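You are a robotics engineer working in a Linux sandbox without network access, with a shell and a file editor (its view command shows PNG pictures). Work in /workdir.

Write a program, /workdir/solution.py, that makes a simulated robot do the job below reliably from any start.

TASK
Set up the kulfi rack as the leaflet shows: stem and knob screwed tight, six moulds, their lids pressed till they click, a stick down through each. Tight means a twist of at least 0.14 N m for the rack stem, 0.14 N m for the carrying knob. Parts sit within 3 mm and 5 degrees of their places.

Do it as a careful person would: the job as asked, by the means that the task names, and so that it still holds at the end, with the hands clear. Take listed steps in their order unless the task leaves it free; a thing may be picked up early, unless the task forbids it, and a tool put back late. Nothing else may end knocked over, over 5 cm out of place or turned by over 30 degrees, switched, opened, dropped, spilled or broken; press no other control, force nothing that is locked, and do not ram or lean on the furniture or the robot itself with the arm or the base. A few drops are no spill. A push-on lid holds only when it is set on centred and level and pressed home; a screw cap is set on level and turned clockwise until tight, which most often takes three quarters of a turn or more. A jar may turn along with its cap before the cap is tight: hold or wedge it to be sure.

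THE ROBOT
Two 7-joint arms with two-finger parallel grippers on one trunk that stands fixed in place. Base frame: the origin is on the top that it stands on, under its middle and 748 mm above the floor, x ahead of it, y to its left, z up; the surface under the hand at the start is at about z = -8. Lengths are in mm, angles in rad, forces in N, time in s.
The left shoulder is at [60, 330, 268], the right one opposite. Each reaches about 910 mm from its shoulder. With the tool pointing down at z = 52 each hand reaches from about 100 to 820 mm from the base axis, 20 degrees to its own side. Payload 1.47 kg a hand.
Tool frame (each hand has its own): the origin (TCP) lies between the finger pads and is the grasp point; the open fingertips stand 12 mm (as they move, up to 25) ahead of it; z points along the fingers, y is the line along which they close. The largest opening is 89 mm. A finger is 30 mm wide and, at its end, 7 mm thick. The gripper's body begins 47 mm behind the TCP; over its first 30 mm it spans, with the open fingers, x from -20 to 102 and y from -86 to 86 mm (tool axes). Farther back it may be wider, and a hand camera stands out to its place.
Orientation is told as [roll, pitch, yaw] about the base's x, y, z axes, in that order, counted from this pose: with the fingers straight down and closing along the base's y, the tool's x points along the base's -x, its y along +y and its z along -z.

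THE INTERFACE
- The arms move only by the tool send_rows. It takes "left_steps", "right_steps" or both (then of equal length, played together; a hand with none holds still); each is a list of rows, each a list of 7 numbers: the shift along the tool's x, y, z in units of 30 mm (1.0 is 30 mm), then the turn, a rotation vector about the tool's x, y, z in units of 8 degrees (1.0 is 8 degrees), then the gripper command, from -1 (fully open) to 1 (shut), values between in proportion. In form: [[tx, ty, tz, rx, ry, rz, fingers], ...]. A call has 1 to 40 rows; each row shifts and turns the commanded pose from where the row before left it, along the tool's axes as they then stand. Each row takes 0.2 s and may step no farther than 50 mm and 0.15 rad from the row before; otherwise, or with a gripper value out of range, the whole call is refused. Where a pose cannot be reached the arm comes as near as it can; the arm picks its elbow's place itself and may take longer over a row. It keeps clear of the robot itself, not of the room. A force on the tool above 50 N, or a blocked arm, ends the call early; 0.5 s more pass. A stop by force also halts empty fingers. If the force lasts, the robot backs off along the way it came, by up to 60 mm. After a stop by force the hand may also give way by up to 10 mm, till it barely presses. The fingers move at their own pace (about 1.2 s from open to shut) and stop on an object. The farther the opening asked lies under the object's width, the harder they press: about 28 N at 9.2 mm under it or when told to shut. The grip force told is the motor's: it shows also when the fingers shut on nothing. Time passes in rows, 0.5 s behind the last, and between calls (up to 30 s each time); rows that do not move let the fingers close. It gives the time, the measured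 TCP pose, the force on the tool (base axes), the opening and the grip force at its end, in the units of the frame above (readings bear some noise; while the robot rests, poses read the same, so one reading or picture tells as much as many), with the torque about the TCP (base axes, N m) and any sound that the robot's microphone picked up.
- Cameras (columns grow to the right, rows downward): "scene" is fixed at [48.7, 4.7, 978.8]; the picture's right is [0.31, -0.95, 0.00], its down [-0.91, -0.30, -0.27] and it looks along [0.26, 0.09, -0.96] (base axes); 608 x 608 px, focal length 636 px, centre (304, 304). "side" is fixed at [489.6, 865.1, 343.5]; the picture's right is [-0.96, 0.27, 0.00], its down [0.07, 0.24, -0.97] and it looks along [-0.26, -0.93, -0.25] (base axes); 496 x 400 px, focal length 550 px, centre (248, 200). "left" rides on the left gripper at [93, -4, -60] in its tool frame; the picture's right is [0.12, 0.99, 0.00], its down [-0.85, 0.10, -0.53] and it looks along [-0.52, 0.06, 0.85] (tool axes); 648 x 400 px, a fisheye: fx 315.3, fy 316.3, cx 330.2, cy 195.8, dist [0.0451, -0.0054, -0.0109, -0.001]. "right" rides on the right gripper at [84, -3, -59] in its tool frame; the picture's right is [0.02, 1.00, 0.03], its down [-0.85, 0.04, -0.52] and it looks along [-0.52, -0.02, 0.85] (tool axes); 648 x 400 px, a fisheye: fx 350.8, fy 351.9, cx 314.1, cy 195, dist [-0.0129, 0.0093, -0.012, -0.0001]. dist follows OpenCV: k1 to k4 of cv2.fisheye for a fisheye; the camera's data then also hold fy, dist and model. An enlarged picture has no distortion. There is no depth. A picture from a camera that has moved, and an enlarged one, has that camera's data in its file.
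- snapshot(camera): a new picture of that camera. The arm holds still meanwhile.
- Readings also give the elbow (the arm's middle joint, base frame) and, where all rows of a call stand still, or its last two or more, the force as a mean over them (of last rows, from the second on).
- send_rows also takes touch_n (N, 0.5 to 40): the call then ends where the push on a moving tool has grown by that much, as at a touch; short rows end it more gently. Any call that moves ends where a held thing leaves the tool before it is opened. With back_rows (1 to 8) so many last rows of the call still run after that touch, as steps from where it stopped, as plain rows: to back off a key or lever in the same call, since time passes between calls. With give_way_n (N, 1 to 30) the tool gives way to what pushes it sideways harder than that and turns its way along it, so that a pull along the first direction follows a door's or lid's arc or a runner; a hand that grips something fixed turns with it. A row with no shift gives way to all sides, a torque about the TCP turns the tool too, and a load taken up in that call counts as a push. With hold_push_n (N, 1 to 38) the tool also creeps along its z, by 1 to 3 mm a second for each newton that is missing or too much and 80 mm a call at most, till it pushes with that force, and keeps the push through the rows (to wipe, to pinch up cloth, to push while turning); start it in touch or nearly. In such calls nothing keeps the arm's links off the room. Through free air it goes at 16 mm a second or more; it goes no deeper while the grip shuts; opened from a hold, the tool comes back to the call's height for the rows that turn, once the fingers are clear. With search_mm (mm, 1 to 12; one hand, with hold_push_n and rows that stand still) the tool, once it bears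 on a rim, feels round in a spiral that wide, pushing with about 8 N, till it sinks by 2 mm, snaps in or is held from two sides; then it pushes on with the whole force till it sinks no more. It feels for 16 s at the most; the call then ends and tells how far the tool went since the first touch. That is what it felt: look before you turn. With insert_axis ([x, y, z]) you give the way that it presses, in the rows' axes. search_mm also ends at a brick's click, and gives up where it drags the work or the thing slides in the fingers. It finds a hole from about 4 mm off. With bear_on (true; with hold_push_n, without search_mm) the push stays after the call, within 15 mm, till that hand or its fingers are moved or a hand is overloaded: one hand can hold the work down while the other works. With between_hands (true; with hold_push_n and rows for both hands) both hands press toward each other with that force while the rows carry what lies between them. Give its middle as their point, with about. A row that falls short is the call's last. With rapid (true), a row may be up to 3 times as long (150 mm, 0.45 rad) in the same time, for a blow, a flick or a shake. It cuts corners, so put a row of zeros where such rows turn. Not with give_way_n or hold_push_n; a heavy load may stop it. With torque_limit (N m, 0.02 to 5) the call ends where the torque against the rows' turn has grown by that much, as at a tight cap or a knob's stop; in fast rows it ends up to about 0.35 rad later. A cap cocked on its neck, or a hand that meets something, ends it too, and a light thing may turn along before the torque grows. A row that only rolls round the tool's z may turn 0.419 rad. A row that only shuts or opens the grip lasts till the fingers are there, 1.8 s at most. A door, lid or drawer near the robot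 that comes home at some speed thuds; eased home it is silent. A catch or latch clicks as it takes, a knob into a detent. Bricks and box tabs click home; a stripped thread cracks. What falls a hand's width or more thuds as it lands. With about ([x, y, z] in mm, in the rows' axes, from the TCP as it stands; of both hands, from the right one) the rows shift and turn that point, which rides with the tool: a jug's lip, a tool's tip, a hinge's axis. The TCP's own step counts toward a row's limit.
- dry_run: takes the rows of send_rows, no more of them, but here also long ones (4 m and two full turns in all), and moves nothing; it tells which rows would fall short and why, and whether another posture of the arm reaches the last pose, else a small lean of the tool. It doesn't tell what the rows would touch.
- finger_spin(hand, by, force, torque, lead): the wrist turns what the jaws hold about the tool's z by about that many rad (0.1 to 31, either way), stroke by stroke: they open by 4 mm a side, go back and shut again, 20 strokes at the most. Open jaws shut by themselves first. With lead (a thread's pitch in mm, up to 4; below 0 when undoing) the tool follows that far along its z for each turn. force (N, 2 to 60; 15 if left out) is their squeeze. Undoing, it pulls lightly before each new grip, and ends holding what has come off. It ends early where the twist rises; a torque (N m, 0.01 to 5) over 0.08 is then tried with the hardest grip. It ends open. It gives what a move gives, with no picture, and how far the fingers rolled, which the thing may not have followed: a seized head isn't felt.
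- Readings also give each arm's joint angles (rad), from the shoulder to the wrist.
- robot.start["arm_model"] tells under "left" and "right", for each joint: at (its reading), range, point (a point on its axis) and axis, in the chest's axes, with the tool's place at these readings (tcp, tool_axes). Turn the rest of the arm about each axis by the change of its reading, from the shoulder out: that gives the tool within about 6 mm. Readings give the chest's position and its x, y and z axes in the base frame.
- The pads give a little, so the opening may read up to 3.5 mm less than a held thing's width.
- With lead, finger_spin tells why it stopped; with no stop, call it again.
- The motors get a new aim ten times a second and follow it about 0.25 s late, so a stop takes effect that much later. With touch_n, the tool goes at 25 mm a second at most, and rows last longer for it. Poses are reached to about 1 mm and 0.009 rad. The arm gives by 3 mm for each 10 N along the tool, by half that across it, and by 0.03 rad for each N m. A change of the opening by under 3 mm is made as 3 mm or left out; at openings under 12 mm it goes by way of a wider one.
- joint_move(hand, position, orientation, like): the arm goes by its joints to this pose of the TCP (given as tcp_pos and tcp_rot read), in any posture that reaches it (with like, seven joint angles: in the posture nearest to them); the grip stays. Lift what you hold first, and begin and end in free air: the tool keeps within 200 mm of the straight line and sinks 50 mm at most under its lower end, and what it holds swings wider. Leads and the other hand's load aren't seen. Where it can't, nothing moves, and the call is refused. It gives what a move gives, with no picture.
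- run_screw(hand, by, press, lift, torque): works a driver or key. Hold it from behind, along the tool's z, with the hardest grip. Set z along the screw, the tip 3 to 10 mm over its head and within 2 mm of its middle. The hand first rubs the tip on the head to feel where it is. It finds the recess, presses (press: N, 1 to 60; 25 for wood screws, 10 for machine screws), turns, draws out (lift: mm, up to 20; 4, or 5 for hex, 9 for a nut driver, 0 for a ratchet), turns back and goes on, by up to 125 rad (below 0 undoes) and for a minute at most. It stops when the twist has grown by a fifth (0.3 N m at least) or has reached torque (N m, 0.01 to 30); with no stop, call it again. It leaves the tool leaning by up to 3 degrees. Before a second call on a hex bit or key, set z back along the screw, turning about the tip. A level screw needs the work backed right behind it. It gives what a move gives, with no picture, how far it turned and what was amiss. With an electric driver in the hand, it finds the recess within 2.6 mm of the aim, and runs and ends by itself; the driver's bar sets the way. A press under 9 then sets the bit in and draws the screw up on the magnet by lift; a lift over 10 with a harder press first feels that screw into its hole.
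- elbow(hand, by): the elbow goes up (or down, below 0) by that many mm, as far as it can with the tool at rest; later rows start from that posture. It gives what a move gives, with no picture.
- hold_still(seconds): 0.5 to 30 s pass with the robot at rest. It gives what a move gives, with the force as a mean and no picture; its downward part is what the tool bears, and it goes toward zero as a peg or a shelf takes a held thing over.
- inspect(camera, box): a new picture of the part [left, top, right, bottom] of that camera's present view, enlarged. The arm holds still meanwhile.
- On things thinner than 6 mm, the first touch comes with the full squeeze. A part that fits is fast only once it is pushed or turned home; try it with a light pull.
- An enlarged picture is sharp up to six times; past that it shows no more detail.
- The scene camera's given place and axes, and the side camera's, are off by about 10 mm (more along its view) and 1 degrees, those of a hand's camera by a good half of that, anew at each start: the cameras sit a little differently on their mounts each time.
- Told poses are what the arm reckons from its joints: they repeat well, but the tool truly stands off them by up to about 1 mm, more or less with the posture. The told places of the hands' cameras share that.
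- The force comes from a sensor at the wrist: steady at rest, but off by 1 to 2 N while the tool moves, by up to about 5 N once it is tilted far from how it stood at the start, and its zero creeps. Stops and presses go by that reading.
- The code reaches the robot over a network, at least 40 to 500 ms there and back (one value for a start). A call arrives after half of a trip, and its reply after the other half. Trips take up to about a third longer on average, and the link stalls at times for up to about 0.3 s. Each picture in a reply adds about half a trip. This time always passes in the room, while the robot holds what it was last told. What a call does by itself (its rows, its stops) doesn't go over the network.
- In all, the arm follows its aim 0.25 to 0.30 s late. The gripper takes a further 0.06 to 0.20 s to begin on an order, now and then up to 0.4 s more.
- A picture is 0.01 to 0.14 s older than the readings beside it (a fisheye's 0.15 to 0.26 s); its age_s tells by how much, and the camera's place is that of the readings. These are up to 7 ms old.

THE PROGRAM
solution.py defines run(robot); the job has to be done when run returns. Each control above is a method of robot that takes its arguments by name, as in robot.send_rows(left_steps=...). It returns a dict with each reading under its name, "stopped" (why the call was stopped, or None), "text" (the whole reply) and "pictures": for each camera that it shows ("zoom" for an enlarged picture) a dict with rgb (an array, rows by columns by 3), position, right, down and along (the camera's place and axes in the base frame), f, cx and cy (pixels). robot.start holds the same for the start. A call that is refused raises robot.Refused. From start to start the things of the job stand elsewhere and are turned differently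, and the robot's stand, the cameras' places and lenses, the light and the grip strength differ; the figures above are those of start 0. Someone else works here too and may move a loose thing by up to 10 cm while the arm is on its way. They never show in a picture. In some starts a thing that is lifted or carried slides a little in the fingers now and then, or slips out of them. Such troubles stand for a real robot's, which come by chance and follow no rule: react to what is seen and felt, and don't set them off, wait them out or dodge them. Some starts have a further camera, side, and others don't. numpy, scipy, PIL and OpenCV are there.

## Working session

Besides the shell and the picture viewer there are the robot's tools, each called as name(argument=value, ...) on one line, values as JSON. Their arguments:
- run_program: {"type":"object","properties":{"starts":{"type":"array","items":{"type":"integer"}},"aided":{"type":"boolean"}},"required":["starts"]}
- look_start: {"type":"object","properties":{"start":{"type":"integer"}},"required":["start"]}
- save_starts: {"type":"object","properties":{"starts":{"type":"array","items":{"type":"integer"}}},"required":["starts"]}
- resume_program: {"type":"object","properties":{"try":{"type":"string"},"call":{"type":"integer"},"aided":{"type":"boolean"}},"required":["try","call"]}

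Start 0 reads:
clock: 0.0
left_tcp_pos: [476.9, 240.6, 245.8]
left_tcp_rot: [0.002, -0.002, 0.0]
left_ft_force: [0.0, 0.0, 0.0]
left_ft_torque: [0.0, 0.0, 0.0]
left_width: 89.0
left_finger_force: 0.0
left_joint angles: [1.782, -0.805, -1.223, 2.1, -0.754, 1.431, -2.32]
left_elbow: [150.1, 513.9, 483.9]
right_tcp_pos: [384.9, -66.8, 341.0]
right_tcp_rot: [0.002, 0.0, 0.005]
right_ft_force: [0.0, 0.0, 0.0]
right_ft_torque: [0.0, 0.0, 0.0]
right_width: 89.0
right_finger_force: 0.1
right_joint angles: [0.67, -0.206, 0.007, 1.936, 0.003, 1.41, -2.468]
right_elbow: [53.1, -335.1, 566.1]
chest position: [0.0, 0.0, 267.9]
chest axes: [[1.0, 0.0005, 0.0], [-0.0005, 1.0, 0.0], [0.0, 0.0, 1.0]]
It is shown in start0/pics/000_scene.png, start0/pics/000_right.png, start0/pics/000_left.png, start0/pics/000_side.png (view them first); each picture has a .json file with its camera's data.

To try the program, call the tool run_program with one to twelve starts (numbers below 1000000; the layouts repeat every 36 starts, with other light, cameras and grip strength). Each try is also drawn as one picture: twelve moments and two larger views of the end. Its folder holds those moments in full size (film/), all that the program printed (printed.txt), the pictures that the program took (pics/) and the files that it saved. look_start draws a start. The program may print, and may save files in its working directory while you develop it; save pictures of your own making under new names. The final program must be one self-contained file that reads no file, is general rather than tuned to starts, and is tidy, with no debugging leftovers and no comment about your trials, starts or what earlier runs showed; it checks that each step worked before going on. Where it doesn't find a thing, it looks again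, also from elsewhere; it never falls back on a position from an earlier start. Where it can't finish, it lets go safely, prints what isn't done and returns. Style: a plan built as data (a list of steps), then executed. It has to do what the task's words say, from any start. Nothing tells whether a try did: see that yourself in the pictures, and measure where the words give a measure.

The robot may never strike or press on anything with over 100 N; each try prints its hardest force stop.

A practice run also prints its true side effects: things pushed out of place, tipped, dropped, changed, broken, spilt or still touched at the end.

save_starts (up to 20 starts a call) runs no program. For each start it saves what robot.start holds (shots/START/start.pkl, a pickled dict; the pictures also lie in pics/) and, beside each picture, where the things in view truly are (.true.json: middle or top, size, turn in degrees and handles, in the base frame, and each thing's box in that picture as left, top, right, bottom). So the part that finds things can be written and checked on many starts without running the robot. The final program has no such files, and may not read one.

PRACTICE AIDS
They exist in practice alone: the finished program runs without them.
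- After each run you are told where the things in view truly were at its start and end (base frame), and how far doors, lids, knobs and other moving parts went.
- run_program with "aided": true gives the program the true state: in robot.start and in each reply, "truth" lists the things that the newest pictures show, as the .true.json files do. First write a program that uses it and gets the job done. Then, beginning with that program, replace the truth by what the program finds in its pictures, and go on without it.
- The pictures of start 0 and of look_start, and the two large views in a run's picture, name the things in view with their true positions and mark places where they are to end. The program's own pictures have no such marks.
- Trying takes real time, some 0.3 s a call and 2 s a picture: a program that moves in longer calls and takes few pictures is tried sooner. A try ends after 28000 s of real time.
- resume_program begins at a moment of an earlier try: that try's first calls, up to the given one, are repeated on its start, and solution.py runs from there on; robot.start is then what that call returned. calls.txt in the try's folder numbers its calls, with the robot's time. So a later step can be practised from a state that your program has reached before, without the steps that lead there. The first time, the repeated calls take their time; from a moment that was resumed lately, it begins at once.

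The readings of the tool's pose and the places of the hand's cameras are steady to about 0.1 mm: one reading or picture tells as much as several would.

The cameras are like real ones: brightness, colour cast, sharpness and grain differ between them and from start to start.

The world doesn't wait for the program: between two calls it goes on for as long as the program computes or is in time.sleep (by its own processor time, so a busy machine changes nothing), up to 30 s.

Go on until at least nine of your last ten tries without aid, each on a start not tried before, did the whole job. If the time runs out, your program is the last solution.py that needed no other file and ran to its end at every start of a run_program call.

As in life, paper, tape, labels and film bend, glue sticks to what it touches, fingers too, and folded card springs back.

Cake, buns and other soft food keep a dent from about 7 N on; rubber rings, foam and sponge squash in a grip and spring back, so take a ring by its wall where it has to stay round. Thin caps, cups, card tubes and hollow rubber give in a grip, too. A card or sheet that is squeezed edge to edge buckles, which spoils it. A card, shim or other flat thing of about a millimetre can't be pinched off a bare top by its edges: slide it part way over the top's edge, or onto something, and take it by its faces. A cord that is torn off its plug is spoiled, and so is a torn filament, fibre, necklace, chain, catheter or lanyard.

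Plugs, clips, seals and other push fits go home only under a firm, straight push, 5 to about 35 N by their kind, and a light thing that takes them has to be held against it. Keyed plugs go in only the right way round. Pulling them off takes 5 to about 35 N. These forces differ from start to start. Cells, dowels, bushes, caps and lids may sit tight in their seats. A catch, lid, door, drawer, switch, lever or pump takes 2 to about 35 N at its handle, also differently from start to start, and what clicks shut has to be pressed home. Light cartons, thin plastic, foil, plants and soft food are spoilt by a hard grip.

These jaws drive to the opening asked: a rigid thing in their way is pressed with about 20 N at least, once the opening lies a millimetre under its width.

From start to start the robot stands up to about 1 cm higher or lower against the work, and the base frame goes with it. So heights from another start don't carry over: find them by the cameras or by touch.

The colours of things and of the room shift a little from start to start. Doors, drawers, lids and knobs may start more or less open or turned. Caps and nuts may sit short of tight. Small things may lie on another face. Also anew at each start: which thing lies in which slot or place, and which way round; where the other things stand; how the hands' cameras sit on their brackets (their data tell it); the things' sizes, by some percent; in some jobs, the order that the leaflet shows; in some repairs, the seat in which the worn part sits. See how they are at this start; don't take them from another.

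```bash
cd /workdir; ls -laR . | head -50; for f in start0/pics/*.json; do echo $f; cat $f; echo; done; nproc; free -g; python3 -V
```

```text
.:
total 16
drwxr-xr-x  4 agent agent 4096 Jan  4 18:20 .
drwxr-xr-x 22 root  root  4096 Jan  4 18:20 ..
drwxr-xr-x  2 agent agent 4096 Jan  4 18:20 pics
drwxr-xr-x  3 agent agent 4096 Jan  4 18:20 start0

./pics:
total 8
drwxr-xr-x 2 agent agent 4096 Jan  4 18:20 .
drwxr-xr-x 4 agent agent 4096 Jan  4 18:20 ..

./start0:
total 12
drwxr-xr-x 3 agent agent 4096 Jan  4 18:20 .
drwxr-xr-x 4 agent agent 4096 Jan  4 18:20 ..
drwxr-xr-x 2 agent agent 4096 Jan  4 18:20 pics

./start0/pics:
total 1656
drwxr-xr-x 2 agent agent   4096 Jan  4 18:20 .
drwxr-xr-x 3 agent agent   4096 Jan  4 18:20 ..
-rw-r--r-- 1 agent agent    270 Jan  1  1970 000_left.json
-rw-r--r-- 1 agent agent 416808 Jan  1  1970 000_left.png
-rw-r--r-- 1 agent agent    271 Jan  1  1970 000_right.json
-rw-r--r-- 1 agent agent 387290 Jan  1  1970 000_right.png
-rw-r--r-- 1 agent agent    190 Jan  1  1970 000_scene.json
-rw-r--r-- 1 agent agent 545728 Jan  1  1970 000_scene.png
-rw-r--r-- 1 agent agent    194 Jan  1  1970 000_side.json
-rw-r--r-- 1 agent agent 311716 Jan  1  1970 000_side.png
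start0/pics/000_left.json
{"position": [385.0, 236.7, 305.3], "right": [-0.1184, 0.9929, 0.0049], "down": [0.8444, 0.0981, 0.5267], "along": [0.5226, 0.0665, -0.85], "f": 315.3, "cx": 330.2, "cy": 195.8, "fy": 316.3, "dist": [0.0451, -0.0054, -0.0109, -0.001], "model": "fisheye", "age_s": 0.182}
start0/pics/000_right.json
{"position": [302.6, -70.0, 401.1], "right": [-0.0306, 0.999, -0.032], "down": [0.8518, 0.0428, 0.5221], "along": [0.523, -0.0113, -0.8523], "f": 350.8, "cx": 314.1, "cy": 195.0, "fy": 351.9, "dist": [-0.0129, 0.0093, -0.012, -0.0001], "model": "fisheye", "age_s": 0.223}
start0/pics/000_scene.json
{"position": [48.7, 4.7, 978.8], "right": [0.3132, -0.9497, 0.0], "down": [-0.9136, -0.3013, -0.273], "along": [0.2593, 0.0855, -0.962], "f": 636.2, "cx": 304.0, "cy": 304.0, "age_s": 0.128}
start0/pics/000_side.json
{"position": [489.6, 865.1, 343.5], "right": [-0.9627, 0.2707, 0.0], "down": [0.0689, 0.2449, -0.9671], "along": [-0.2618, -0.931, -0.2544], "f": 549.5, "cx": 248.0, "cy": 200.0, "age_s": 0.122}
2
               total        used        free      shared  buff/cache   available
Mem:               3           0           3           0           0           3
Swap:              0           0           0
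Python 3.13.15
```

View /workdir/start0/pics/000_scene.png

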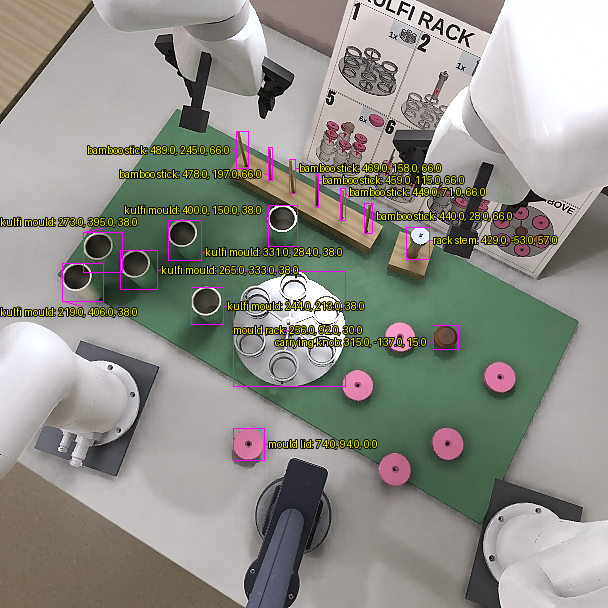

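View /workdir/start0/pics/000_right.png

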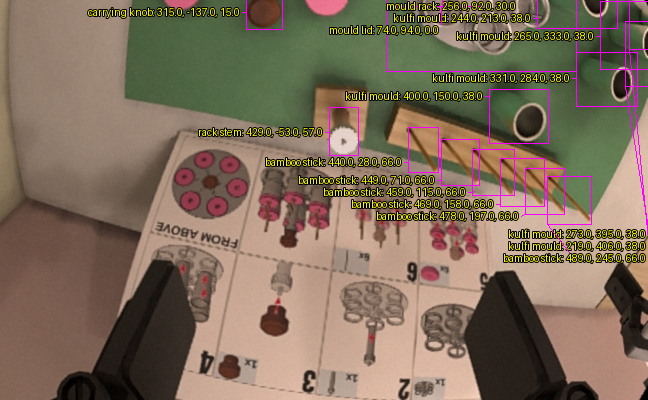

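View /workdir/start0/pics/000_left.png

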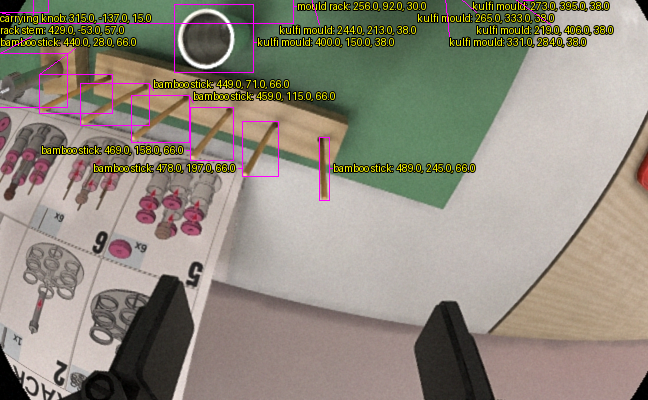

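View /workdir/start0/pics/000_side.png

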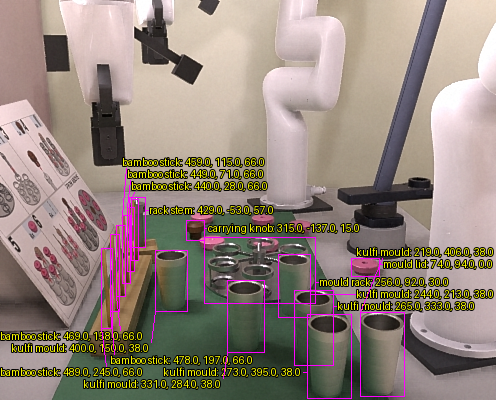

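save_starts(starts=[0,1,2,3,4,5,6,7,8,9,10,11,12,13,14,15,16,17,18,19])

```text
shots/0: start.pkl, pics/000_scene.true.json, pics/000_right.true.json, pics/000_left.true.json, pics/000_side.true.json
shots/1: start.pkl, pics/000_scene.true.json, pics/000_right.true.json, pics/000_left.true.json, pics/000_side.true.json
shots/2: start.pkl, pics/000_scene.true.json, pics/000_right.true.json, pics/000_left.true.json, pics/000_side.true.json
shots/3: start.pkl, pics/000_scene.true.json, pics/000_right.true.json, pics/000_left.true.json, pics/000_side.true.json
shots/4: start.pkl, pics/000_scene.true.json, pics/000_right.true.json, pics/000_left.true.json, pics/000_side.true.json
shots/5: start.pkl, pics/000_scene.true.json, pics/000_right.true.json, pics/000_left.true.json, pics/000_side.true.json
shots/6: start.pkl, pics/000_scene.true.json, pics/000_right.true.json, pics/000_left.true.json, pics/000_side.true.json
shots/7: start.pkl, pics/000_scene.true.json, pics/000_right.true.json, pics/000_left.true.json, pics/000_side.true.json
shots/8: start.pkl, pics/000_scene.true.json, pics/000_right.true.json, pics/000_left.true.json, pics/000_side.true.json
shots/9: start.pkl, pics/000_scene.true.json, pics/000_right.true.json, pics/000_left.true.json, pics/000_side.true.json
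shots/10: start.pkl, pics/000_scene.true.json, pics/000_right.true.json, pics/000_left.true.json, pics/000_side.true.json
shots/11: start.pkl, pics/000_scene.true.json, pics/000_right.true.json, pics/000_left.true.json, pics/000_side.true.json
shots/12: start.pkl, pics/000_scene.true.json, pics/000_right.true.json, pics/000_left.true.json, pics/000_side.true.json
shots/13: start.pkl, pics/000_scene.true.json, pics/000_right.true.json, pics/000_left.true.json, pics/000_side.true.json
shots/14: start.pkl, pics/000_scene.true.json, pics/000_right.true.json, pics/000_left.true.json, pics/000_side.true.json
shots/15: start.pkl, pics/000_scene.true.json, pics/000_right.true.json, pics/000_left.true.json, pics/000_side.true.json
shots/16: start.pkl, pics/000_scene.true.json, pics/000_right.true.json, pics/000_left.true.json, pics/000_side.true.json
shots/17: start.pkl, pics/000_scene.true.json, pics/000_right.true.json, pics/000_left.true.json, pics/000_side.true.json
shots/18: start.pkl, pics/000_scene.true.json, pics/000_right.true.json, pics/000_left.true.json, pics/000_side.true.json
shots/19: start.pkl, pics/000_scene.true.json, pics/000_right.true.json, pics/000_left.true.json, pics/000_side.true.json
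```

save_starts(starts=[20,21,22,23,24,25,26,27,28,29,30,31,32,33,34,35])

```text
shots/20: start.pkl, pics/000_scene.true.json, pics/000_right.true.json, pics/000_left.true.json, pics/000_side.true.json
shots/21: start.pkl, pics/000_scene.true.json, pics/000_right.true.json, pics/000_left.true.json, pics/000_side.true.json
shots/22: start.pkl, pics/000_scene.true.json, pics/000_right.true.json, pics/000_left.true.json, pics/000_side.true.json
shots/23: start.pkl, pics/000_scene.true.json, pics/000_right.true.json, pics/000_left.true.json, pics/000_side.true.json
shots/24: start.pkl, pics/000_scene.true.json, pics/000_right.true.json, pics/000_left.true.json, pics/000_side.true.json
shots/25: start.pkl, pics/000_scene.true.json, pics/000_right.true.json, pics/000_left.true.json, pics/000_side.true.json
shots/26: start.pkl, pics/000_scene.true.json, pics/000_right.true.json, pics/000_left.true.json, pics/000_side.true.json
shots/27: start.pkl, pics/000_scene.true.json, pics/000_right.true.json, pics/000_left.true.json, pics/000_side.true.json
shots/28: start.pkl, pics/000_scene.true.json, pics/000_right.true.json, pics/000_left.true.json, pics/000_side.true.json
shots/29: start.pkl, pics/000_scene.true.json, pics/000_right.true.json, pics/000_left.true.json, pics/000_side.true.json
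shots/30: start.pkl, pics/000_scene.true.json, pics/000_right.true.json, pics/000_left.true.json, pics/000_side.true.json
shots/31: start.pkl, pics/000_scene.true.json, pics/000_right.true.json, pics/000_left.true.json, pics/000_side.true.json
shots/32: start.pkl, pics/000_scene.true.json, pics/000_right.true.json, pics/000_left.true.json, pics/000_side.true.json
shots/33: start.pkl, pics/000_scene.true.json, pics/000_right.true.json, pics/000_left.true.json, pics/000_side.true.json
shots/34: start.pkl, pics/000_scene.true.json, pics/000_right.true.json, pics/000_left.true.json, pics/000_side.true.json
shots/35: start.pkl, pics/000_scene.true.json, pics/000_right.true.json, pics/000_left.true.json, pics/000_side.true.json
```

```bash
cd /workdir; ls -R shots/0; cat shots/0/pics/000_scene.true.json; python3 -c "
import pickle,pprint
s=pickle.load(open('shots/0/start.pkl','rb'))
for k,v in s.items():
    if k=='pictures':
        for c,p in v.items(): print(c,{a:(b if a!='rgb' else b.shape) for a,b in p.items()})
    else: print(k,':',v)
"; pip list 2>/dev/null; which gcc g++ cc
```

```text
shots/0:
pics
start.pkl

shots/0/pics:
000_left.json
000_left.png
000_left.true.json
000_right.json
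000_right.png
000_right.true.json
000_scene.json
000_scene.png
000_scene.true.json
000_side.json
000_side.png
000_side.true.json
{"time_s": 0.0, "things": [{"name": "mould rack", "centre": [256.0, 92.0, 30.0], "size": [174.0, 174.0, 62.0], "yaw": -109.0, "tilt": 0, "foot_top_z": [-1.0, 61.0], "box": [233, 271, 345, 386]}, {"name": "kulfi mould", "centre": [273.0, 395.0, 38.0], "size": [44.0, 44.0, 77.0], "yaw": 24.0, "tilt": 0, "foot_top_z": [-1.0, 77.0], "box": [83, 232, 122, 272]}, {"name": "bamboo stick", "centre": [440.0, 28.0, 66.0], "size": [5.0, 5.0, 126.0], "yaw": 77.0, "tilt": 2, "foot_top_z": [3.0, 129.0], "box": [364, 203, 372, 233]}, {"name": "kulfi mould", "centre": [265.0, 333.0, 38.0], "size": [44.0, 44.0, 77.0], "yaw": -154.0, "tilt": 0, "foot_top_z": [-1.0, 77.0], "box": [120, 250, 157, 289]}, {"name": "bamboo stick", "centre": [449.0, 71.0, 66.0], "size": [5.0, 5.0, 126.0], "yaw": 82.0, "tilt": 2, "foot_top_z": [3.0, 129.0], "box": [340, 188, 345, 220]}, {"name": "kulfi mould", "centre": [244.0, 213.0, 38.0], "size": [44.0, 44.0, 77.0], "yaw": -78.0, "tilt": 0, "foot_top_z": [-1.0, 77.0], "box": [191, 287, 223, 324]}, {"name": "bamboo stick", "centre": [459.0, 115.0, 66.0], "size": [5.0, 5.0, 126.0], "yaw": 77.0, "tilt": 2, "foot_top_z": [3.0, 129.0], "box": [315, 174, 318, 207]}, {"name": "kulfi mould", "centre": [219.0, 406.0, 38.0], "size": [44.0, 44.0, 77.0], "yaw": 56.0, "tilt": 0, "foot_top_z": [-1.0, 77.0], "box": [62, 263, 103, 301]}, {"name": "bamboo stick", "centre": [469.0, 158.0, 66.0], "size": [5.0, 5.0, 126.0], "yaw": 77.0, "tilt": 2, "foot_top_z": [3.0, 129.0], "box": [289, 159, 295, 193]}, {"name": "kulfi mould", "centre": [400.0, 150.0, 38.0], "size": [44.0, 44.0, 77.0], "yaw": -122.0, "tilt": 0, "foot_top_z": [-1.0, 77.0], "box": [268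, 205, 297, 246]}, {"name": "bamboo stick", "centre": [478.0, 197.0, 66.0], "size": [5.0, 5.0, 126.0], "yaw": 93.0, "tilt": 2, "foot_top_z": [3.0, 129.0], "box": [268, 147, 272, 180]}, {"name": "kulfi mould", "centre": [331.0, 284.0, 38.0], "size": [44.0, 44.0, 77.0], "yaw": 139.0, "tilt": 0, "foot_top_z": [-1.0, 77.0], "box": [168, 220, 201, 260]}, {"name": "bamboo stick", "centre": [489.0, 245.0, 66.0], "size": [5.0, 5.0, 126.0], "yaw": 57.0, "tilt": 2, "foot_top_z": [3.0, 129.0], "box": [236, 131, 248, 168]}, {"name": "rack stem", "centre": [429.0, -53.0, 57.0], "size": [25.0, 25.0, 108.0], "yaw": -110.0, "tilt": 0, "foot_top_z": [3.0, 111.0], "box": [406, 227, 429, 259]}, {"name": "carrying knob", "centre": [315.0, -137.0, 15.0], "size": [35.0, 35.0, 32.0], "yaw": -131.0, "tilt": 0, "foot_top_z": [-1.0, 31.0], "box": [433, 325, 458, 349]}, {"name": "mould lid", "centre": [74.0, 94.0, 0.0], "size": [45.0, 45.0, 16.0], "yaw": 167.0, "tilt": 0, "foot_top_z": [-8.0, 8.0], "box": [233, 428, 264, 460]}]}stopped : None
text : clock: 0.0
left_tcp_pos: [476.9, 240.6, 245.8]
left_tcp_rot: [0.002, -0.002, 0.0]
left_ft_force: [0.0, 0.0, 0.0]
left_ft_torque: [0.0, 0.0, 0.0]
left_width: 89.0
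left_finger_force: 0.0
left_joint angles: [1.782, -0.805, -1.223, 2.1, -0.754, 1.431, -2.32]
left_elbow: [150.1, 513.9, 483.9]
right_tcp_pos: [384.9, -66.8, 341.0]
right_tcp_rot: [0.002, 0.0, 0.005]
right_ft_force: [0.0, 0.0, 0.0]
right_ft_torque: [0.0, 0.0, 0.0]
right_width: 89.0
right_finger_force: 0.1
right_joint angles: [0.67, -0.206, 0.007, 1.936, 0.003, 1.41, -2.468]
right_elbow: [53.1, -335.1, 566.1]
chest position: [0.0, 0.0, 267.9]
chest axes: [[1.0, 0.0005, 0.0], [-0.0005, 1.0, 0.0], [0.0, 0.0, 1.0]]
clock : 0.0
left_tcp_pos : [476.9, 240.6, 245.8]
left_tcp_rot : [0.002, -0.002, 0.0]
left_ft_force : [0.0, 0.0, 0.0]
left_ft_torque : [0.0, 0.0, 0.0]
left_width : 89.0
left_finger_force : 0.0
left_joint angles : [1.782, -0.805, -1.223, 2.1, -0.754, 1.431, -2.32]
left_elbow : [150.1, 513.9, 483.9]
right_tcp_pos : [384.9, -66.8, 341.0]
right_tcp_rot : [0.002, 0.0, 0.005]
right_ft_force : [0.0, 0.0, 0.0]
right_ft_torque : [0.0, 0.0, 0.0]
right_width : 89.0
right_finger_force : 0.1
right_joint angles : [0.67, -0.206, 0.007, 1.936, 0.003, 1.41, -2.468]
right_elbow : [53.1, -335.1, 566.1]
chest position : [0.0, 0.0, 267.9]
chest axes : [[1.0, 0.0005, 0.0], [-0.0005, 1.0, 0.0], [0.0, 0.0, 1.0]]
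scene {'position': array([ 48.7,   4.7, 978.8]), 'right': array([ 0.3132, -0.9497,  0.    ]), 'down': array([-0.9136, -0.3013, -0.273 ]), 'along': array([ 0.2593,  0.0855, -0.962 ]), 'f': 636.2, 'cx': 304.0, 'cy': 304.0, 'age_s': 0.128, 'rgb': (608, 608, 3)}
right {'position': array([302.6, -70. , 401.1]), 'right': array([-0.0306,  0.999 , -0.032 ]), 'down': array([0.8518, 0.0428, 0.5221]), 'along': array([ 0.523 , -0.0113, -0.8523]), 'f': 350.8, 'cx': 314.1, 'cy': 195.0, 'fy': 351.9, 'dist': array([-0.0129,  0.0093, -0.012 , -0.0001]), 'model': 'fisheye', 'age_s': 0.223, 'rgb': (400, 648, 3)}
left {'position': array([385. , 236.7, 305.3]), 'right': array([-0.1184,  0.9929,  0.0049]), 'down': array([0.8444, 0.0981, 0.5267]), 'along': array([ 0.5226,  0.0665, -0.85  ]), 'f': 315.3, 'cx': 330.2, 'cy': 195.8, 'fy': 316.3, 'dist': array([ 0.0451, -0.0054, -0.0109, -0.001 ]), 'model': 'fisheye', 'age_s': 0.182, 'rgb': (400, 648, 3)}
side {'position': array([489.6, 865.1, 343.5]), 'right': array([-0.9627,  0.2707,  0.    ]), 'down': array([ 0.0689,  0.2449, -0.9671]), 'along': array([-0.2618, -0.931 , -0.2544]), 'f': 549.5, 'cx': 248.0, 'cy': 200.0, 'age_s': 0.122, 'rgb': (400, 496, 3)}
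arm_model : {'left': {'at': [1.7825, -0.80407, -1.2233, 2.1005, -0.75468, 1.43152, -2.32042], 'range': [[-3.05433, 3.05433], [-2.02458, 2.05949], [-3.05433, 3.05433], [-0.05236, 3.15905], [-3.05433, 3.05433], [-1.65806, 3.10669], [-3.05433, 3.05433]], 'point': [[60.0, 330.0, 0.0], [60.0, 330.0, 0.0], [104.3, 536.3, 203.3], [150.0, 513.8, 216.2], [425.0, 295.6, 224.6], [425.0, 295.6, 224.6], [476.9, 240.1, 127.6]], 'axis': [[0.0, 0.0, -1.0], [0.9777, -0.2101, 0.0], [-0.1513, -0.7041, -0.6937], [0.47, 0.5662, -0.6772], [-0.6741, 0.7255, 0.1388], [0.7328, 0.6805, 0.0017], [-0.0013, -0.0011, 1.0]], 'slides': [False, False, False, False, False, False, False], 'tcp': [477.0, 240.2, -22.2], 'tool_axes': [[-1.0, 0.0012, -0.0013], [0.0012, 1.0, 0.0011], [0.0013, 0.0011, -1.0]]}, 'right': {'at': [0.67073, -0.2063, 0.0075, 1.93627, 0.00367, 1.4104, -2.46824], 'range': [[-3.05433, 3.05433], [-2.02458, 2.05949], [-3.05433, 3.05433], [-0.05236, 3.15905], [-3.05433, 3.05433], [-1.65806, 3.10669], [-3.05433, 3.05433]], 'point': [[60.0, -330.0, 0.0], [60.0, -330.0, 0.0], [13.0, -367.3, 286.8], [53.0, -335.0, 297.6], [325.9, -115.2, 319.8], [325.9, -115.2, 319.8], [385.1, -67.3, 222.9]], 'axis': [[0.0, 0.0, 1.0], [-0.6216, 0.7834, 0.0], [-0.1604, -0.1273, 0.9788], [-0.6272, 0.7788, -0.0015], [0.7691, 0.6191, -0.1586], [-0.6268, 0.7792, 0.002], [-0.0004, 0.0022, -1.0]], 'slides': [False, False, False, False, False, False, False], 'tcp': [385.0, -67.0, 73.1], 'tool_axes': [[-1.0, -0.004, 0.0004], [-0.004, 1.0, 0.0022], [-0.0004, 0.0022, -1.0]]}}which: no gcc in (/usr/local/sbin:/usr/local/bin:/usr/sbin:/usr/bin:/sbin:/bin)
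which: no g++ in (/usr/local/sbin:/usr/local/bin:/usr/sbin:/usr/bin:/sbin:/bin)
which: no cc in (/usr/local/sbin:/usr/local/bin:/usr/sbin:/usr/bin:/sbin:/bin)
```

```bash
cd /workdir; mkdir -p w; python3 -c "
import cv2,numpy as np,scipy,PIL
print(cv2.__version__,np.__version__,scipy.__version__)
for g in range(6):
    ims=[cv2.imread(f'shots/{i}/pics/000_scene.png') for i in range(g*6,g*6+6)]
    ims=[cv2.putText(cv2.resize(im,(608,608)),str(g*6+k),(10,30),0,1,(0,0,255),2) for k,im in enumerate(ims)]
    cv2.imwrite(f'w/m{g}.png',np.vstack([np.hstack(ims[:3]),np.hstack(ims[3:])]))
import json,pickle
for i in range(36):
    s=pickle.load(open(f'shots/{i}/start.pkl','rb'))
    T={}
    for c in ['scene','left','right','side']:
        for t in json.load(open(f'shots/{i}/pics/000_{c}.true.json'))['things']:
            T[(t['name'],tuple(t['centre']))]=t
    from collections import Counter
    print(i,list(s['pictures']),s['pictures']['scene']['rgb'].shape,s['left_tcp_pos'],s['right_tcp_pos'],dict(Counter(k[0] for k in T)))
    seen=set()
    for k,t in T.items():
        if k[0] not in seen:
            seen.add(k[0]); print('    ',t['name'],t['centre'],t['size'],t['foot_top_z'],t['tilt'])
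" | head -150
```

```text
4.12.0 2.3.5 1.16.1
0 ['scene', 'right', 'left', 'side'] (608, 608, 3) [476.9, 240.6, 245.8] [384.9, -66.8, 341.0] {'mould rack': 1, 'kulfi mould': 6, 'bamboo stick': 6, 'rack stem': 1, 'carrying knob': 1, 'mould lid': 1}
     mould rack [256.0, 92.0, 30.0] [174.0, 174.0, 62.0] [-1.0, 61.0] 0
     kulfi mould [273.0, 395.0, 38.0] [44.0, 44.0, 77.0] [-1.0, 77.0] 0
     bamboo stick [440.0, 28.0, 66.0] [5.0, 5.0, 126.0] [3.0, 129.0] 2
     rack stem [429.0, -53.0, 57.0] [25.0, 25.0, 108.0] [3.0, 111.0] 0
     carrying knob [315.0, -137.0, 15.0] [35.0, 35.0, 32.0] [-1.0, 31.0] 0
     mould lid [74.0, 94.0, 0.0] [45.0, 45.0, 16.0] [-8.0, 8.0] 0
1 ['scene', 'right', 'left', 'side'] (608, 608, 3) [453.9, 200.1, 270.7] [436.0, -155.2, 245.6] {'mould rack': 1, 'kulfi mould': 6, 'bamboo stick': 6, 'rack stem': 1, 'carrying knob': 1, 'mould lid': 1}
     mould rack [297.0, 25.0, 35.0] [181.0, 181.0, 64.0] [3.0, 67.0] 0
     kulfi mould [227.0, 355.0, 43.0] [45.0, 45.0, 80.0] [3.0, 83.0] 0
     bamboo stick [481.0, -5.0, 72.0] [5.0, 5.0, 131.0] [7.0, 137.0] 2
     rack stem [469.0, -83.0, 63.0] [26.0, 26.0, 113.0] [7.0, 119.0] 0
     carrying knob [469.0, -206.0, 19.0] [36.0, 36.0, 33.0] [3.0, 36.0] 0
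     mould lid [312.0, -172.0, 11.0] [47.0, 47.0, 17.0] [3.0, 20.0] 0
2 ['scene', 'right', 'left', 'side'] (608, 608, 3) [388.3, 251.4, 312.7] [367.3, -136.0, 340.2] {'mould rack': 1, 'kulfi mould': 6, 'bamboo stick': 6, 'rack stem': 1, 'carrying knob': 1, 'mould lid': 1}
     mould rack [330.0, 68.0, 30.0] [173.0, 173.0, 61.0] [-1.0, 60.0] 0
     kulfi mould [181.0, 69.0, 30.0] [43.0, 43.0, 77.0] [-9.0, 68.0] 0
     bamboo stick [512.0, 52.0, 65.0] [5.0, 5.0, 125.0] [3.0, 128.0] 2
     rack stem [515.0, -24.0, 57.0] [25.0, 25.0, 108.0] [3.0, 110.0] 0
     carrying knob [547.0, -117.0, 15.0] [35.0, 35.0, 32.0] [-1.0, 31.0] 0
     mould lid [303.0, -145.0, 7.0] [45.0, 45.0, 16.0] [-1.0, 15.0] 0
3 ['scene', 'right', 'left', 'side'] (608, 608, 3) [380.4, 93.2, 297.7] [392.6, -245.7, 309.6] {'mould rack': 1, 'kulfi mould': 6, 'bamboo stick': 6, 'rack stem': 1, 'carrying knob': 1, 'mould lid': 1}
     mould rack [254.0, -40.0, 32.0] [171.0, 171.0, 61.0] [1.0, 62.0] 0
     kulfi mould [263.0, 89.0, 39.0] [43.0, 43.0, 76.0] [1.0, 77.0] 0
     bamboo stick [492.0, -51.0, 67.0] [5.0, 5.0, 124.0] [5.0, 129.0] 2
     rack stem [492.0, -122.0, 58.0] [25.0, 25.0, 107.0] [5.0, 112.0] 0
     carrying knob [550.0, -240.0, 17.0] [34.0, 34.0, 31.0] [1.0, 33.0] 0
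     mould lid [338.0, -291.0, 9.0] [45.0, 45.0, 16.0] [1.0, 17.0] 0
4 ['scene', 'right', 'left', 'side'] (608, 608, 3) [441.0, 140.4, 245.4] [434.0, -161.0, 286.3] {'mould rack': 1, 'kulfi mould': 6, 'bamboo stick': 6, 'rack stem': 1, 'carrying knob': 1, 'mould lid': 1}
     mould rack [295.0, 20.0, 36.0] [193.0, 193.0, 69.0] [2.0, 71.0] 0
     kulfi mould [293.0, 298.0, 45.0] [48.0, 48.0, 86.0] [2.0, 88.0] 0
     bamboo stick [495.0, -8.0, 76.0] [5.0, 5.0, 139.0] [6.0, 146.0] 3
     rack stem [500.0, -72.0, 66.0] [28.0, 28.0, 120.0] [6.0, 126.0] 0
     carrying knob [423.0, 42.0, 20.0] [39.0, 39.0, 35.0] [2.0, 38.0] 0
     mould lid [104.0, -174.0, 3.0] [50.0, 50.0, 18.0] [-6.0, 12.0] 0
5 ['scene', 'right', 'left', 'side'] (608, 608, 3) [445.4, 124.7, 266.0] [394.4, -241.7, 270.8] {'mould rack': 1, 'kulfi mould': 6, 'bamboo stick': 6, 'rack stem': 1, 'carrying knob': 1, 'mould lid': 1}
     mould rack [238.0, -20.0, 37.0] [187.0, 187.0, 66.0] [4.0, 71.0] 0
     kulfi mould [144.0, 194.0, 38.0] [47.0, 47.0, 83.0] [-3.0, 80.0] 0
     bamboo stick [503.0, -24.0, 76.0] [5.0, 5.0, 135.0] [8.0, 143.0] 2
     rack stem [509.0, -108.0, 66.0] [27.0, 27.0, 116.0] [8.0, 125.0] 0
     carrying knob [415.0, 25.0, 21.0] [37.0, 37.0, 34.0] [4.0, 38.0] 0
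     mould lid [272.0, -178.0, 13.0] [49.0, 49.0, 18.0] [4.0, 22.0] 0
6 ['scene', 'right', 'left', 'side'] (608, 608, 3) [369.5, 129.8, 321.8] [436.7, -151.5, 248.8] {'mould rack': 1, 'kulfi mould': 6, 'bamboo stick': 6, 'rack stem': 1, 'carrying knob': 1, 'mould lid': 1}
     mould rack [326.0, 74.0, 31.0] [168.0, 168.0, 60.0] [2.0, 61.0] 0
     kulfi mould [161.0, 56.0, 31.0] [42.0, 42.0, 74.0] [-6.0, 68.0] 0
     bamboo stick [559.0, 197.0, 66.0] [5.0, 4.0, 121.0] [5.0, 126.0] 3
     rack stem [468.0, -88.0, 57.0] [24.0, 24.0, 104.0] [5.0, 110.0] 0
     carrying knob [418.0, 3.0, 17.0] [34.0, 34.0, 31.0] [2.0, 32.0] 0
     mould lid [87.0, 72.0, 2.0] [44.0, 44.0, 16.0] [-6.0, 10.0] 0
7 ['scene', 'right', 'left', 'side'] (608, 608, 3) [451.8, 99.9, 282.7] [426.6, -380.0, 289.0] {'mould rack': 1, 'kulfi mould': 6, 'bamboo stick': 6, 'rack stem': 1, 'carrying knob': 1, 'mould lid': 1}
     mould rack [247.0, -113.0, 36.0] [173.0, 173.0, 62.0] [5.0, 67.0] 0
     kulfi mould [207.0, 61.0, 44.0] [43.0, 43.0, 77.0] [5.0, 82.0] 0
     bamboo stick [484.0, -58.0, 72.0] [5.0, 5.0, 125.0] [9.0, 134.0] 2
     rack stem [511.0, -184.0, 63.0] [25.0, 25.0, 108.0] [9.0, 117.0] 0
     carrying knob [437.0, -125.0, 21.0] [35.0, 35.0, 32.0] [5.0, 37.0] 0
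     mould lid [254.0, -419.0, 11.0] [45.0, 45.0, 16.0] [-4.0, 27.0] 20
8 ['scene', 'right', 'left', 'side'] (608, 608, 3) [396.0, 239.5, 279.8] [425.9, -181.6, 310.9] {'mould rack': 1, 'kulfi mould': 6, 'bamboo stick': 6, 'rack stem': 1, 'carrying knob': 1, 'mould lid': 1}
     mould rack [237.0, 78.0, 37.0] [188.0, 188.0, 67.0] [4.0, 71.0] 0
     kulfi mould [241.0, 372.0, 46.0] [47.0, 47.0, 84.0] [4.0, 87.0] 0
     bamboo stick [490.0, -17.0, 76.0] [5.0, 5.0, 136.0] [8.0, 144.0] 2
     rack stem [477.0, -101.0, 66.0] [27.0, 27.0, 117.0] [8.0, 125.0] 0
     carrying knob [411.0, -200.0, 21.0] [38.0, 38.0, 34.0] [4.0, 38.0] 0
     mould lid [243.0, -87.0, 13.0] [49.0, 49.0, 18.0] [4.0, 22.0] 0
9 ['scene', 'right', 'left', 'side'] (608, 608, 3) [389.3, 38.4, 323.1] [413.1, -338.2, 250.5] {'mould rack': 1, 'kulfi mould': 6, 'bamboo stick': 6, 'rack stem': 1, 'carrying knob': 1, 'mould lid': 1}
     mould rack [324.0, -99.0, 32.0] [177.0, 177.0, 63.0] [0.0, 63.0] 0
     kulfi mould [209.0, 140.0, 39.0] [44.0, 44.0, 79.0] [0.0, 79.0] 0
     bamboo stick [518.0, -69.0, 68.0] [5.0, 5.0, 128.0] [4.0, 132.0] 3
     rack stem [521.0, -149.0, 59.0] [26.0, 26.0, 110.0] [4.0, 114.0] 0
     carrying knob [541.0, -221.0, 16.0] [35.0, 35.0, 33.0] [0.0, 33.0] 0
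     mould lid [232.0, 72.0, 8.0] [46.0, 46.0, 17.0] [0.0, 17.0] 0
10 ['scene', 'right', 'left', 'side'] (608, 608, 3) [462.4, -21.1, 318.5] [405.8, -444.7, 352.1] {'mould rack': 1, 'kulfi mould': 6, 'bamboo stick': 6, 'rack stem': 1, 'carrying knob': 1, 'mould lid': 1}
     mould rack [297.0, -167.0, 34.0] [169.0, 169.0, 60.0] [4.0, 64.0] 0
     kulfi mould [97.0, 45.0, 33.0] [42.0, 42.0, 75.0] [-4.0, 71.0] 0
     bamboo stick [473.0, -174.0, 68.0] [5.0, 4.0, 122.0] [7.0, 130.0] 3
     rack stem [479.0, -295.0, 60.0] [24.0, 24.0, 105.0] [7.0, 113.0] 0
     carrying knob [495.0, -358.0, 19.0] [34.0, 34.0, 31.0] [4.0, 35.0] 0
     mould lid [268.0, -480.0, 12.0] [44.0, 44.0, 16.0] [4.0, 20.0] 0
11 ['scene', 'right', 'left', 'side'] (608, 608, 3) [443.8, 131.7, 257.3] [441.2, -251.3, 286.8] {'mould rack': 1, 'kulfi mould': 6, 'bamboo stick': 6, 'rack stem': 1, 'carrying knob': 1, 'mould lid': 1}
     mould rack [213.0, -9.0, 32.0] [166.0, 166.0, 59.0] [2.0, 62.0] 0
     kulfi mould [133.0, 240.0, 32.0] [42.0, 42.0, 74.0] [-5.0, 69.0] 0
     bamboo stick [483.0, -74.0, 66.0] [5.0, 4.0, 120.0] [6.0, 126.0] 3
     rack stem [469.0, -156.0, 58.0] [24.0, 24.0, 104.0] [6.0, 110.0] 0
     carrying knob [357.0, 52.0, 18.0] [33.0, 33.0, 31.0] [2.0, 33.0] 0
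     mould lid [223.0, -183.0, 10.0] [43.0, 43.0, 16.0] [2.0, 18.0] 0
12 ['scene', 'right', 'left', 'side'] (608, 608, 3) [462.7, 2.8, 308.2] [417.0, -486.5, 257.5] {'mould rack': 1, 'kulfi mould': 6, 'bamboo stick': 6, 'rack stem': 1, 'carrying knob': 1, 'mould lid': 1}
     mould rack [242.0, -173.0, 36.0] [193.0, 193.0, 69.0] [1.0, 70.0] 0
     kulfi mould [221.0, 12.0, 44.0] [48.0, 48.0, 86.0] [1.0, 87.0] 0
     bamboo stick [478.0, -189.0, 76.0] [5.0, 5.0, 140.0] [6.0, 146.0] 2
     rack stem [493.0, -287.0, 66.0] [28.0, 28.0, 120.0] [6.0, 126.0] 0
     carrying knob [406.0, -117.0, 19.0] [39.0, 39.0, 35.0] [1.0, 37.0] 0
     mould lid [88.0, -437.0, 3.0] [51.0, 51.0, 18.0] [-6.0, 12.0] 0
13 ['scene', 'right', 'left', 'side'] (608, 608, 3) [443.3, 131.2, 290.3] [387.2, -253.7, 332.7] {'mould rack': 1, 'kulfi mould': 6, 'bamboo stick': 6, 'rack stem': 1, 'carrying knob': 1, 'mould lid': 1}
     mould rack [310.0, -52.0, 38.0] [183.0, 183.0, 65.0] [5.0, 70.0] 0
     kulfi mould [305.0, 152.0, 46.0] [46.0, 46.0, 82.0] [5.0, 87.0] 0
     bamboo stick [531.0, -38.0, 75.0] [5.0, 5.0, 132.0] [9.0, 142.0] 2
     rack stem [557.0, -152.0, 66.0] [26.0, 26.0, 114.0] [9.0, 123.0] 0
     carrying knob [505.0, -230.0, 22.0] [37.0, 37.0, 34.0] [5.0, 39.0] 0
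     mould lid [151.0, -44.0, 6.0] [48.0, 48.0, 17.0] [-3.0, 15.0] 0
14 ['scene', 'right', 'left', 'side'] (608, 608, 3) [445.9, 122.1, 286.6] [394.5, -241.8, 340.6] {'mould rack': 1, 'kulfi mould': 6, 'bamboo stick': 6, 'rack stem': 1, 'carrying knob': 1, 'mould lid': 1}
     mould rack [288.0, -36.0, 37.0] [183.0, 183.0, 65.0] [4.0, 69.0] 0
     kulfi mould [281.0, 108.0, 45.0] [46.0, 46.0, 81.0] [4.0, 86.0] 0
     bamboo stick [445.0, -83.0, 75.0] [5.0, 5.0, 132.0] [8.0, 141.0] 2
     rack stem [465.0, -205.0, 65.0] [26.0, 26.0, 114.0] [8.0, 122.0] 0
     carrying knob [438.0, -284.0, 21.0] [37.0, 37.0, 34.0] [4.0, 38.0] 0
     mould lid [41.0, -156.0, 5.0] [48.0, 48.0, 17.0] [-3.0, 14.0] 0
15 ['scene', 'right', 'left', 'side'] (608, 608, 3) [445.3, 296.1, 273.6] [436.5, -153.4, 295.7] {'mould rack': 1, 'kulfi mould': 6, 'bamboo stick': 6, 'rack stem': 1, 'carrying knob': 1, 'mould lid': 1}
     mould rack [198.0, 58.0, 30.0] [178.0, 178.0, 63.0] [-8.0, 68.0] 4
     kulfi mould [260.0, 221.0, 40.0] [45.0, 45.0, 79.0] [0.0, 79.0] 0
     bamboo stick [507.0, -23.0, 68.0] [5.0, 5.0, 129.0] [4.0, 133.0] 3
     rack stem [501.0, -116.0, 60.0] [26.0, 26.0, 111.0] [4.0, 115.0] 0
     carrying knob [383.0, -107.0, 17.0] [36.0, 36.0, 33.0] [0.0, 33.0] 0
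     mould lid [286.0, -109.0, 9.0] [46.0, 46.0, 17.0] [0.0, 17.0] 0
16 ['scene', 'right', 'left', 'side'] (608, 608, 3) [394.0, 242.6, 313.2] [550.2, -330.3, 313.5] {'mould rack': 1, 'kulfi mould': 6, 'bamboo stick': 6, 'rack stem': 1, 'carrying knob': 1, 'mould lid': 1}
     mould rack [230.0, 3.0, 37.0] [183.0, 183.0, 65.0] [4.0, 70.0] 0
     kulfi mould [151.0, 279.0, 45.0] [46.0, 46.0, 81.0] [4.0, 86.0] 0
     bamboo stick [501.0, 50.0, 75.0] [5.0, 5.0, 132.0] [8.0, 141.0] 3
     rack stem [506.0, -67.0, 65.0] [26.0, 26.0, 114.0] [8.0, 122.0] 0
     carrying knob [543.0, -163.0, 21.0] [37.0, 37.0, 34.0] [4.0, 38.0] 0
     mould lid [221.0, -125.0, 13.0] [48.0, 48.0, 17.0] [4.0, 22.0] 0
17 ['scene', 'right', 'left', 'side'] (608, 608, 3) [462.7, 13.8, 336.3] [411.2, -339.4, 255.0] {'mould rack': 1, 'kulfi mould': 6, 'bamboo stick': 6, 'rack stem': 1, 'carrying knob': 1, 'mould lid': 1}
     mould rack [324.0, -136.0, 40.0] [185.0, 185.0, 66.0] [7.0, 73.0] 0
     kulfi mould [171.0, 155.0, 48.0] [46.0, 46.0, 82.0] [7.0, 89.0] 0
     bamboo stick [513.0, -113.0, 78.0] [5.0, 5.0, 134.0] [11.0, 145.0] 3
     rack stem [546.0, -207.0, 69.0] [27.0, 27.0, 115.0] [11.0, 126.0] 0
     carrying knob [579.0, -266.0, 24.0] [37.0, 37.0, 34.0] [7.0, 41.0] 0
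     mould lid [212.0, -334.0, 8.0] [48.0, 48.0, 18.0] [-1.0, 17.0] 0
18 ['scene', 'right', 'left', 'side'] (608, 608, 3) [409.4, 215.7, 334.0] [384.4, -75.2, 312.4] {'mould rack': 1, 'kulfi mould': 6, 'bamboo stick': 6, 'rack stem': 1, 'carrying knob': 1, 'mould lid': 1}
     mould rack [204.0, 94.0, 28.0] [178.0, 178.0, 63.0] [-11.0, 66.0] 4
     kulfi mould [314.0, 346.0, 37.0] [44.0, 44.0, 79.0] [-2.0, 77.0] 0
     bamboo stick [512.0, 61.0, 66.0] [5.0, 5.0, 128.0] [2.0, 130.0] 2
     rack stem [517.0, -46.0, 57.0] [26.0, 26.0, 110.0] [2.0, 112.0] 0
     carrying knob [517.0, -115.0, 14.0] [36.0, 36.0, 33.0] [-2.0, 30.0] 0
     mould lid [234.0, -120.0, 6.0] [46.0, 46.0, 17.0] [-2.0, 14.0] 0
19 ['scene', 'right', 'left', 'side'] (608, 608, 3) [460.6, 41.6, 223.0] [405.8, -317.9, 330.2] {'mould rack': 1, 'kulfi mould': 6, 'bamboo stick': 6, 'rack stem': 1, 'carrying knob': 1, 'mould lid': 1}
     mould rack [343.0, -96.0, 33.0] [168.0, 168.0, 60.0] [3.0, 62.0] 0
     kulfi mould [80.0, 29.0, 32.0] [42.0, 42.0, 75.0] [-5.0, 70.0] 0
     bamboo stick [544.0, -80.0, 67.0] [5.0, 4.0, 121.0] [6.0, 128.0] 2
     rack stem [535.0, -147.0, 59.0] [24.0, 24.0, 104.0] [6.0, 111.0] 0
     carrying knob [455.0, -107.0, 18.0] [34.0, 34.0, 31.0] [3.0, 34.0] 0
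     mould lid [322.0, -297.0, 11.0] [44.0, 44.0, 16.0] [3.0, 19.0] 0
20 ['scene', 'right', 'left', 'side'] (608, 608, 3) [387.9, 53.2, 308.1] [413.8, -339.0, 252.4] {'mould rack': 1, 'kulfi mould': 6, 'bamboo stick': 6, 'rack stem': 1, 'carrying knob': 1, 'mould lid': 1}
     mould rack [331.0, -141.0, 35.0] [168.0, 168.0, 60.0] [5.0, 65.0] 0
     kulfi mould [135.0, -120.0, 35.0] [42.0, 42.0, 75.0] [-3.0, 72.0] 0
     bamboo stick [543.0, -110.0, 69.0] [5.0, 4.0, 122.0] [8.0, 130.0] 3
     rack stem [546.0, -211.0, 61.0] [24.0, 24.0, 105.0] [9.0, 113.0] 0
     carrying knob [482.0, -275.0, 20.0] [34.0, 34.0, 31.0] [5.0, 36.0] 0
     mould lid [135.0, -29.0, 5.0] [44.0, 44.0, 16.0] [-3.0, 13.0] 0
21 ['scene', 'right', 'left', 'side'] (608, 608, 3) [462.6, 15.6, 301.0] [436.1, -389.9, 279.0] {'mould rack': 1, 'kulfi mould': 6, 'bamboo stick': 6, 'rack stem': 1, 'carrying knob': 1, 'mould lid': 1}
     mould rack [268.0, -85.0, 28.0] [169.0, 169.0, 60.0] [-2.0, 58.0] 0Exception ignored on flushing sys.stdout:
BrokenPipeError: [Errno 32] Broken pipe
```

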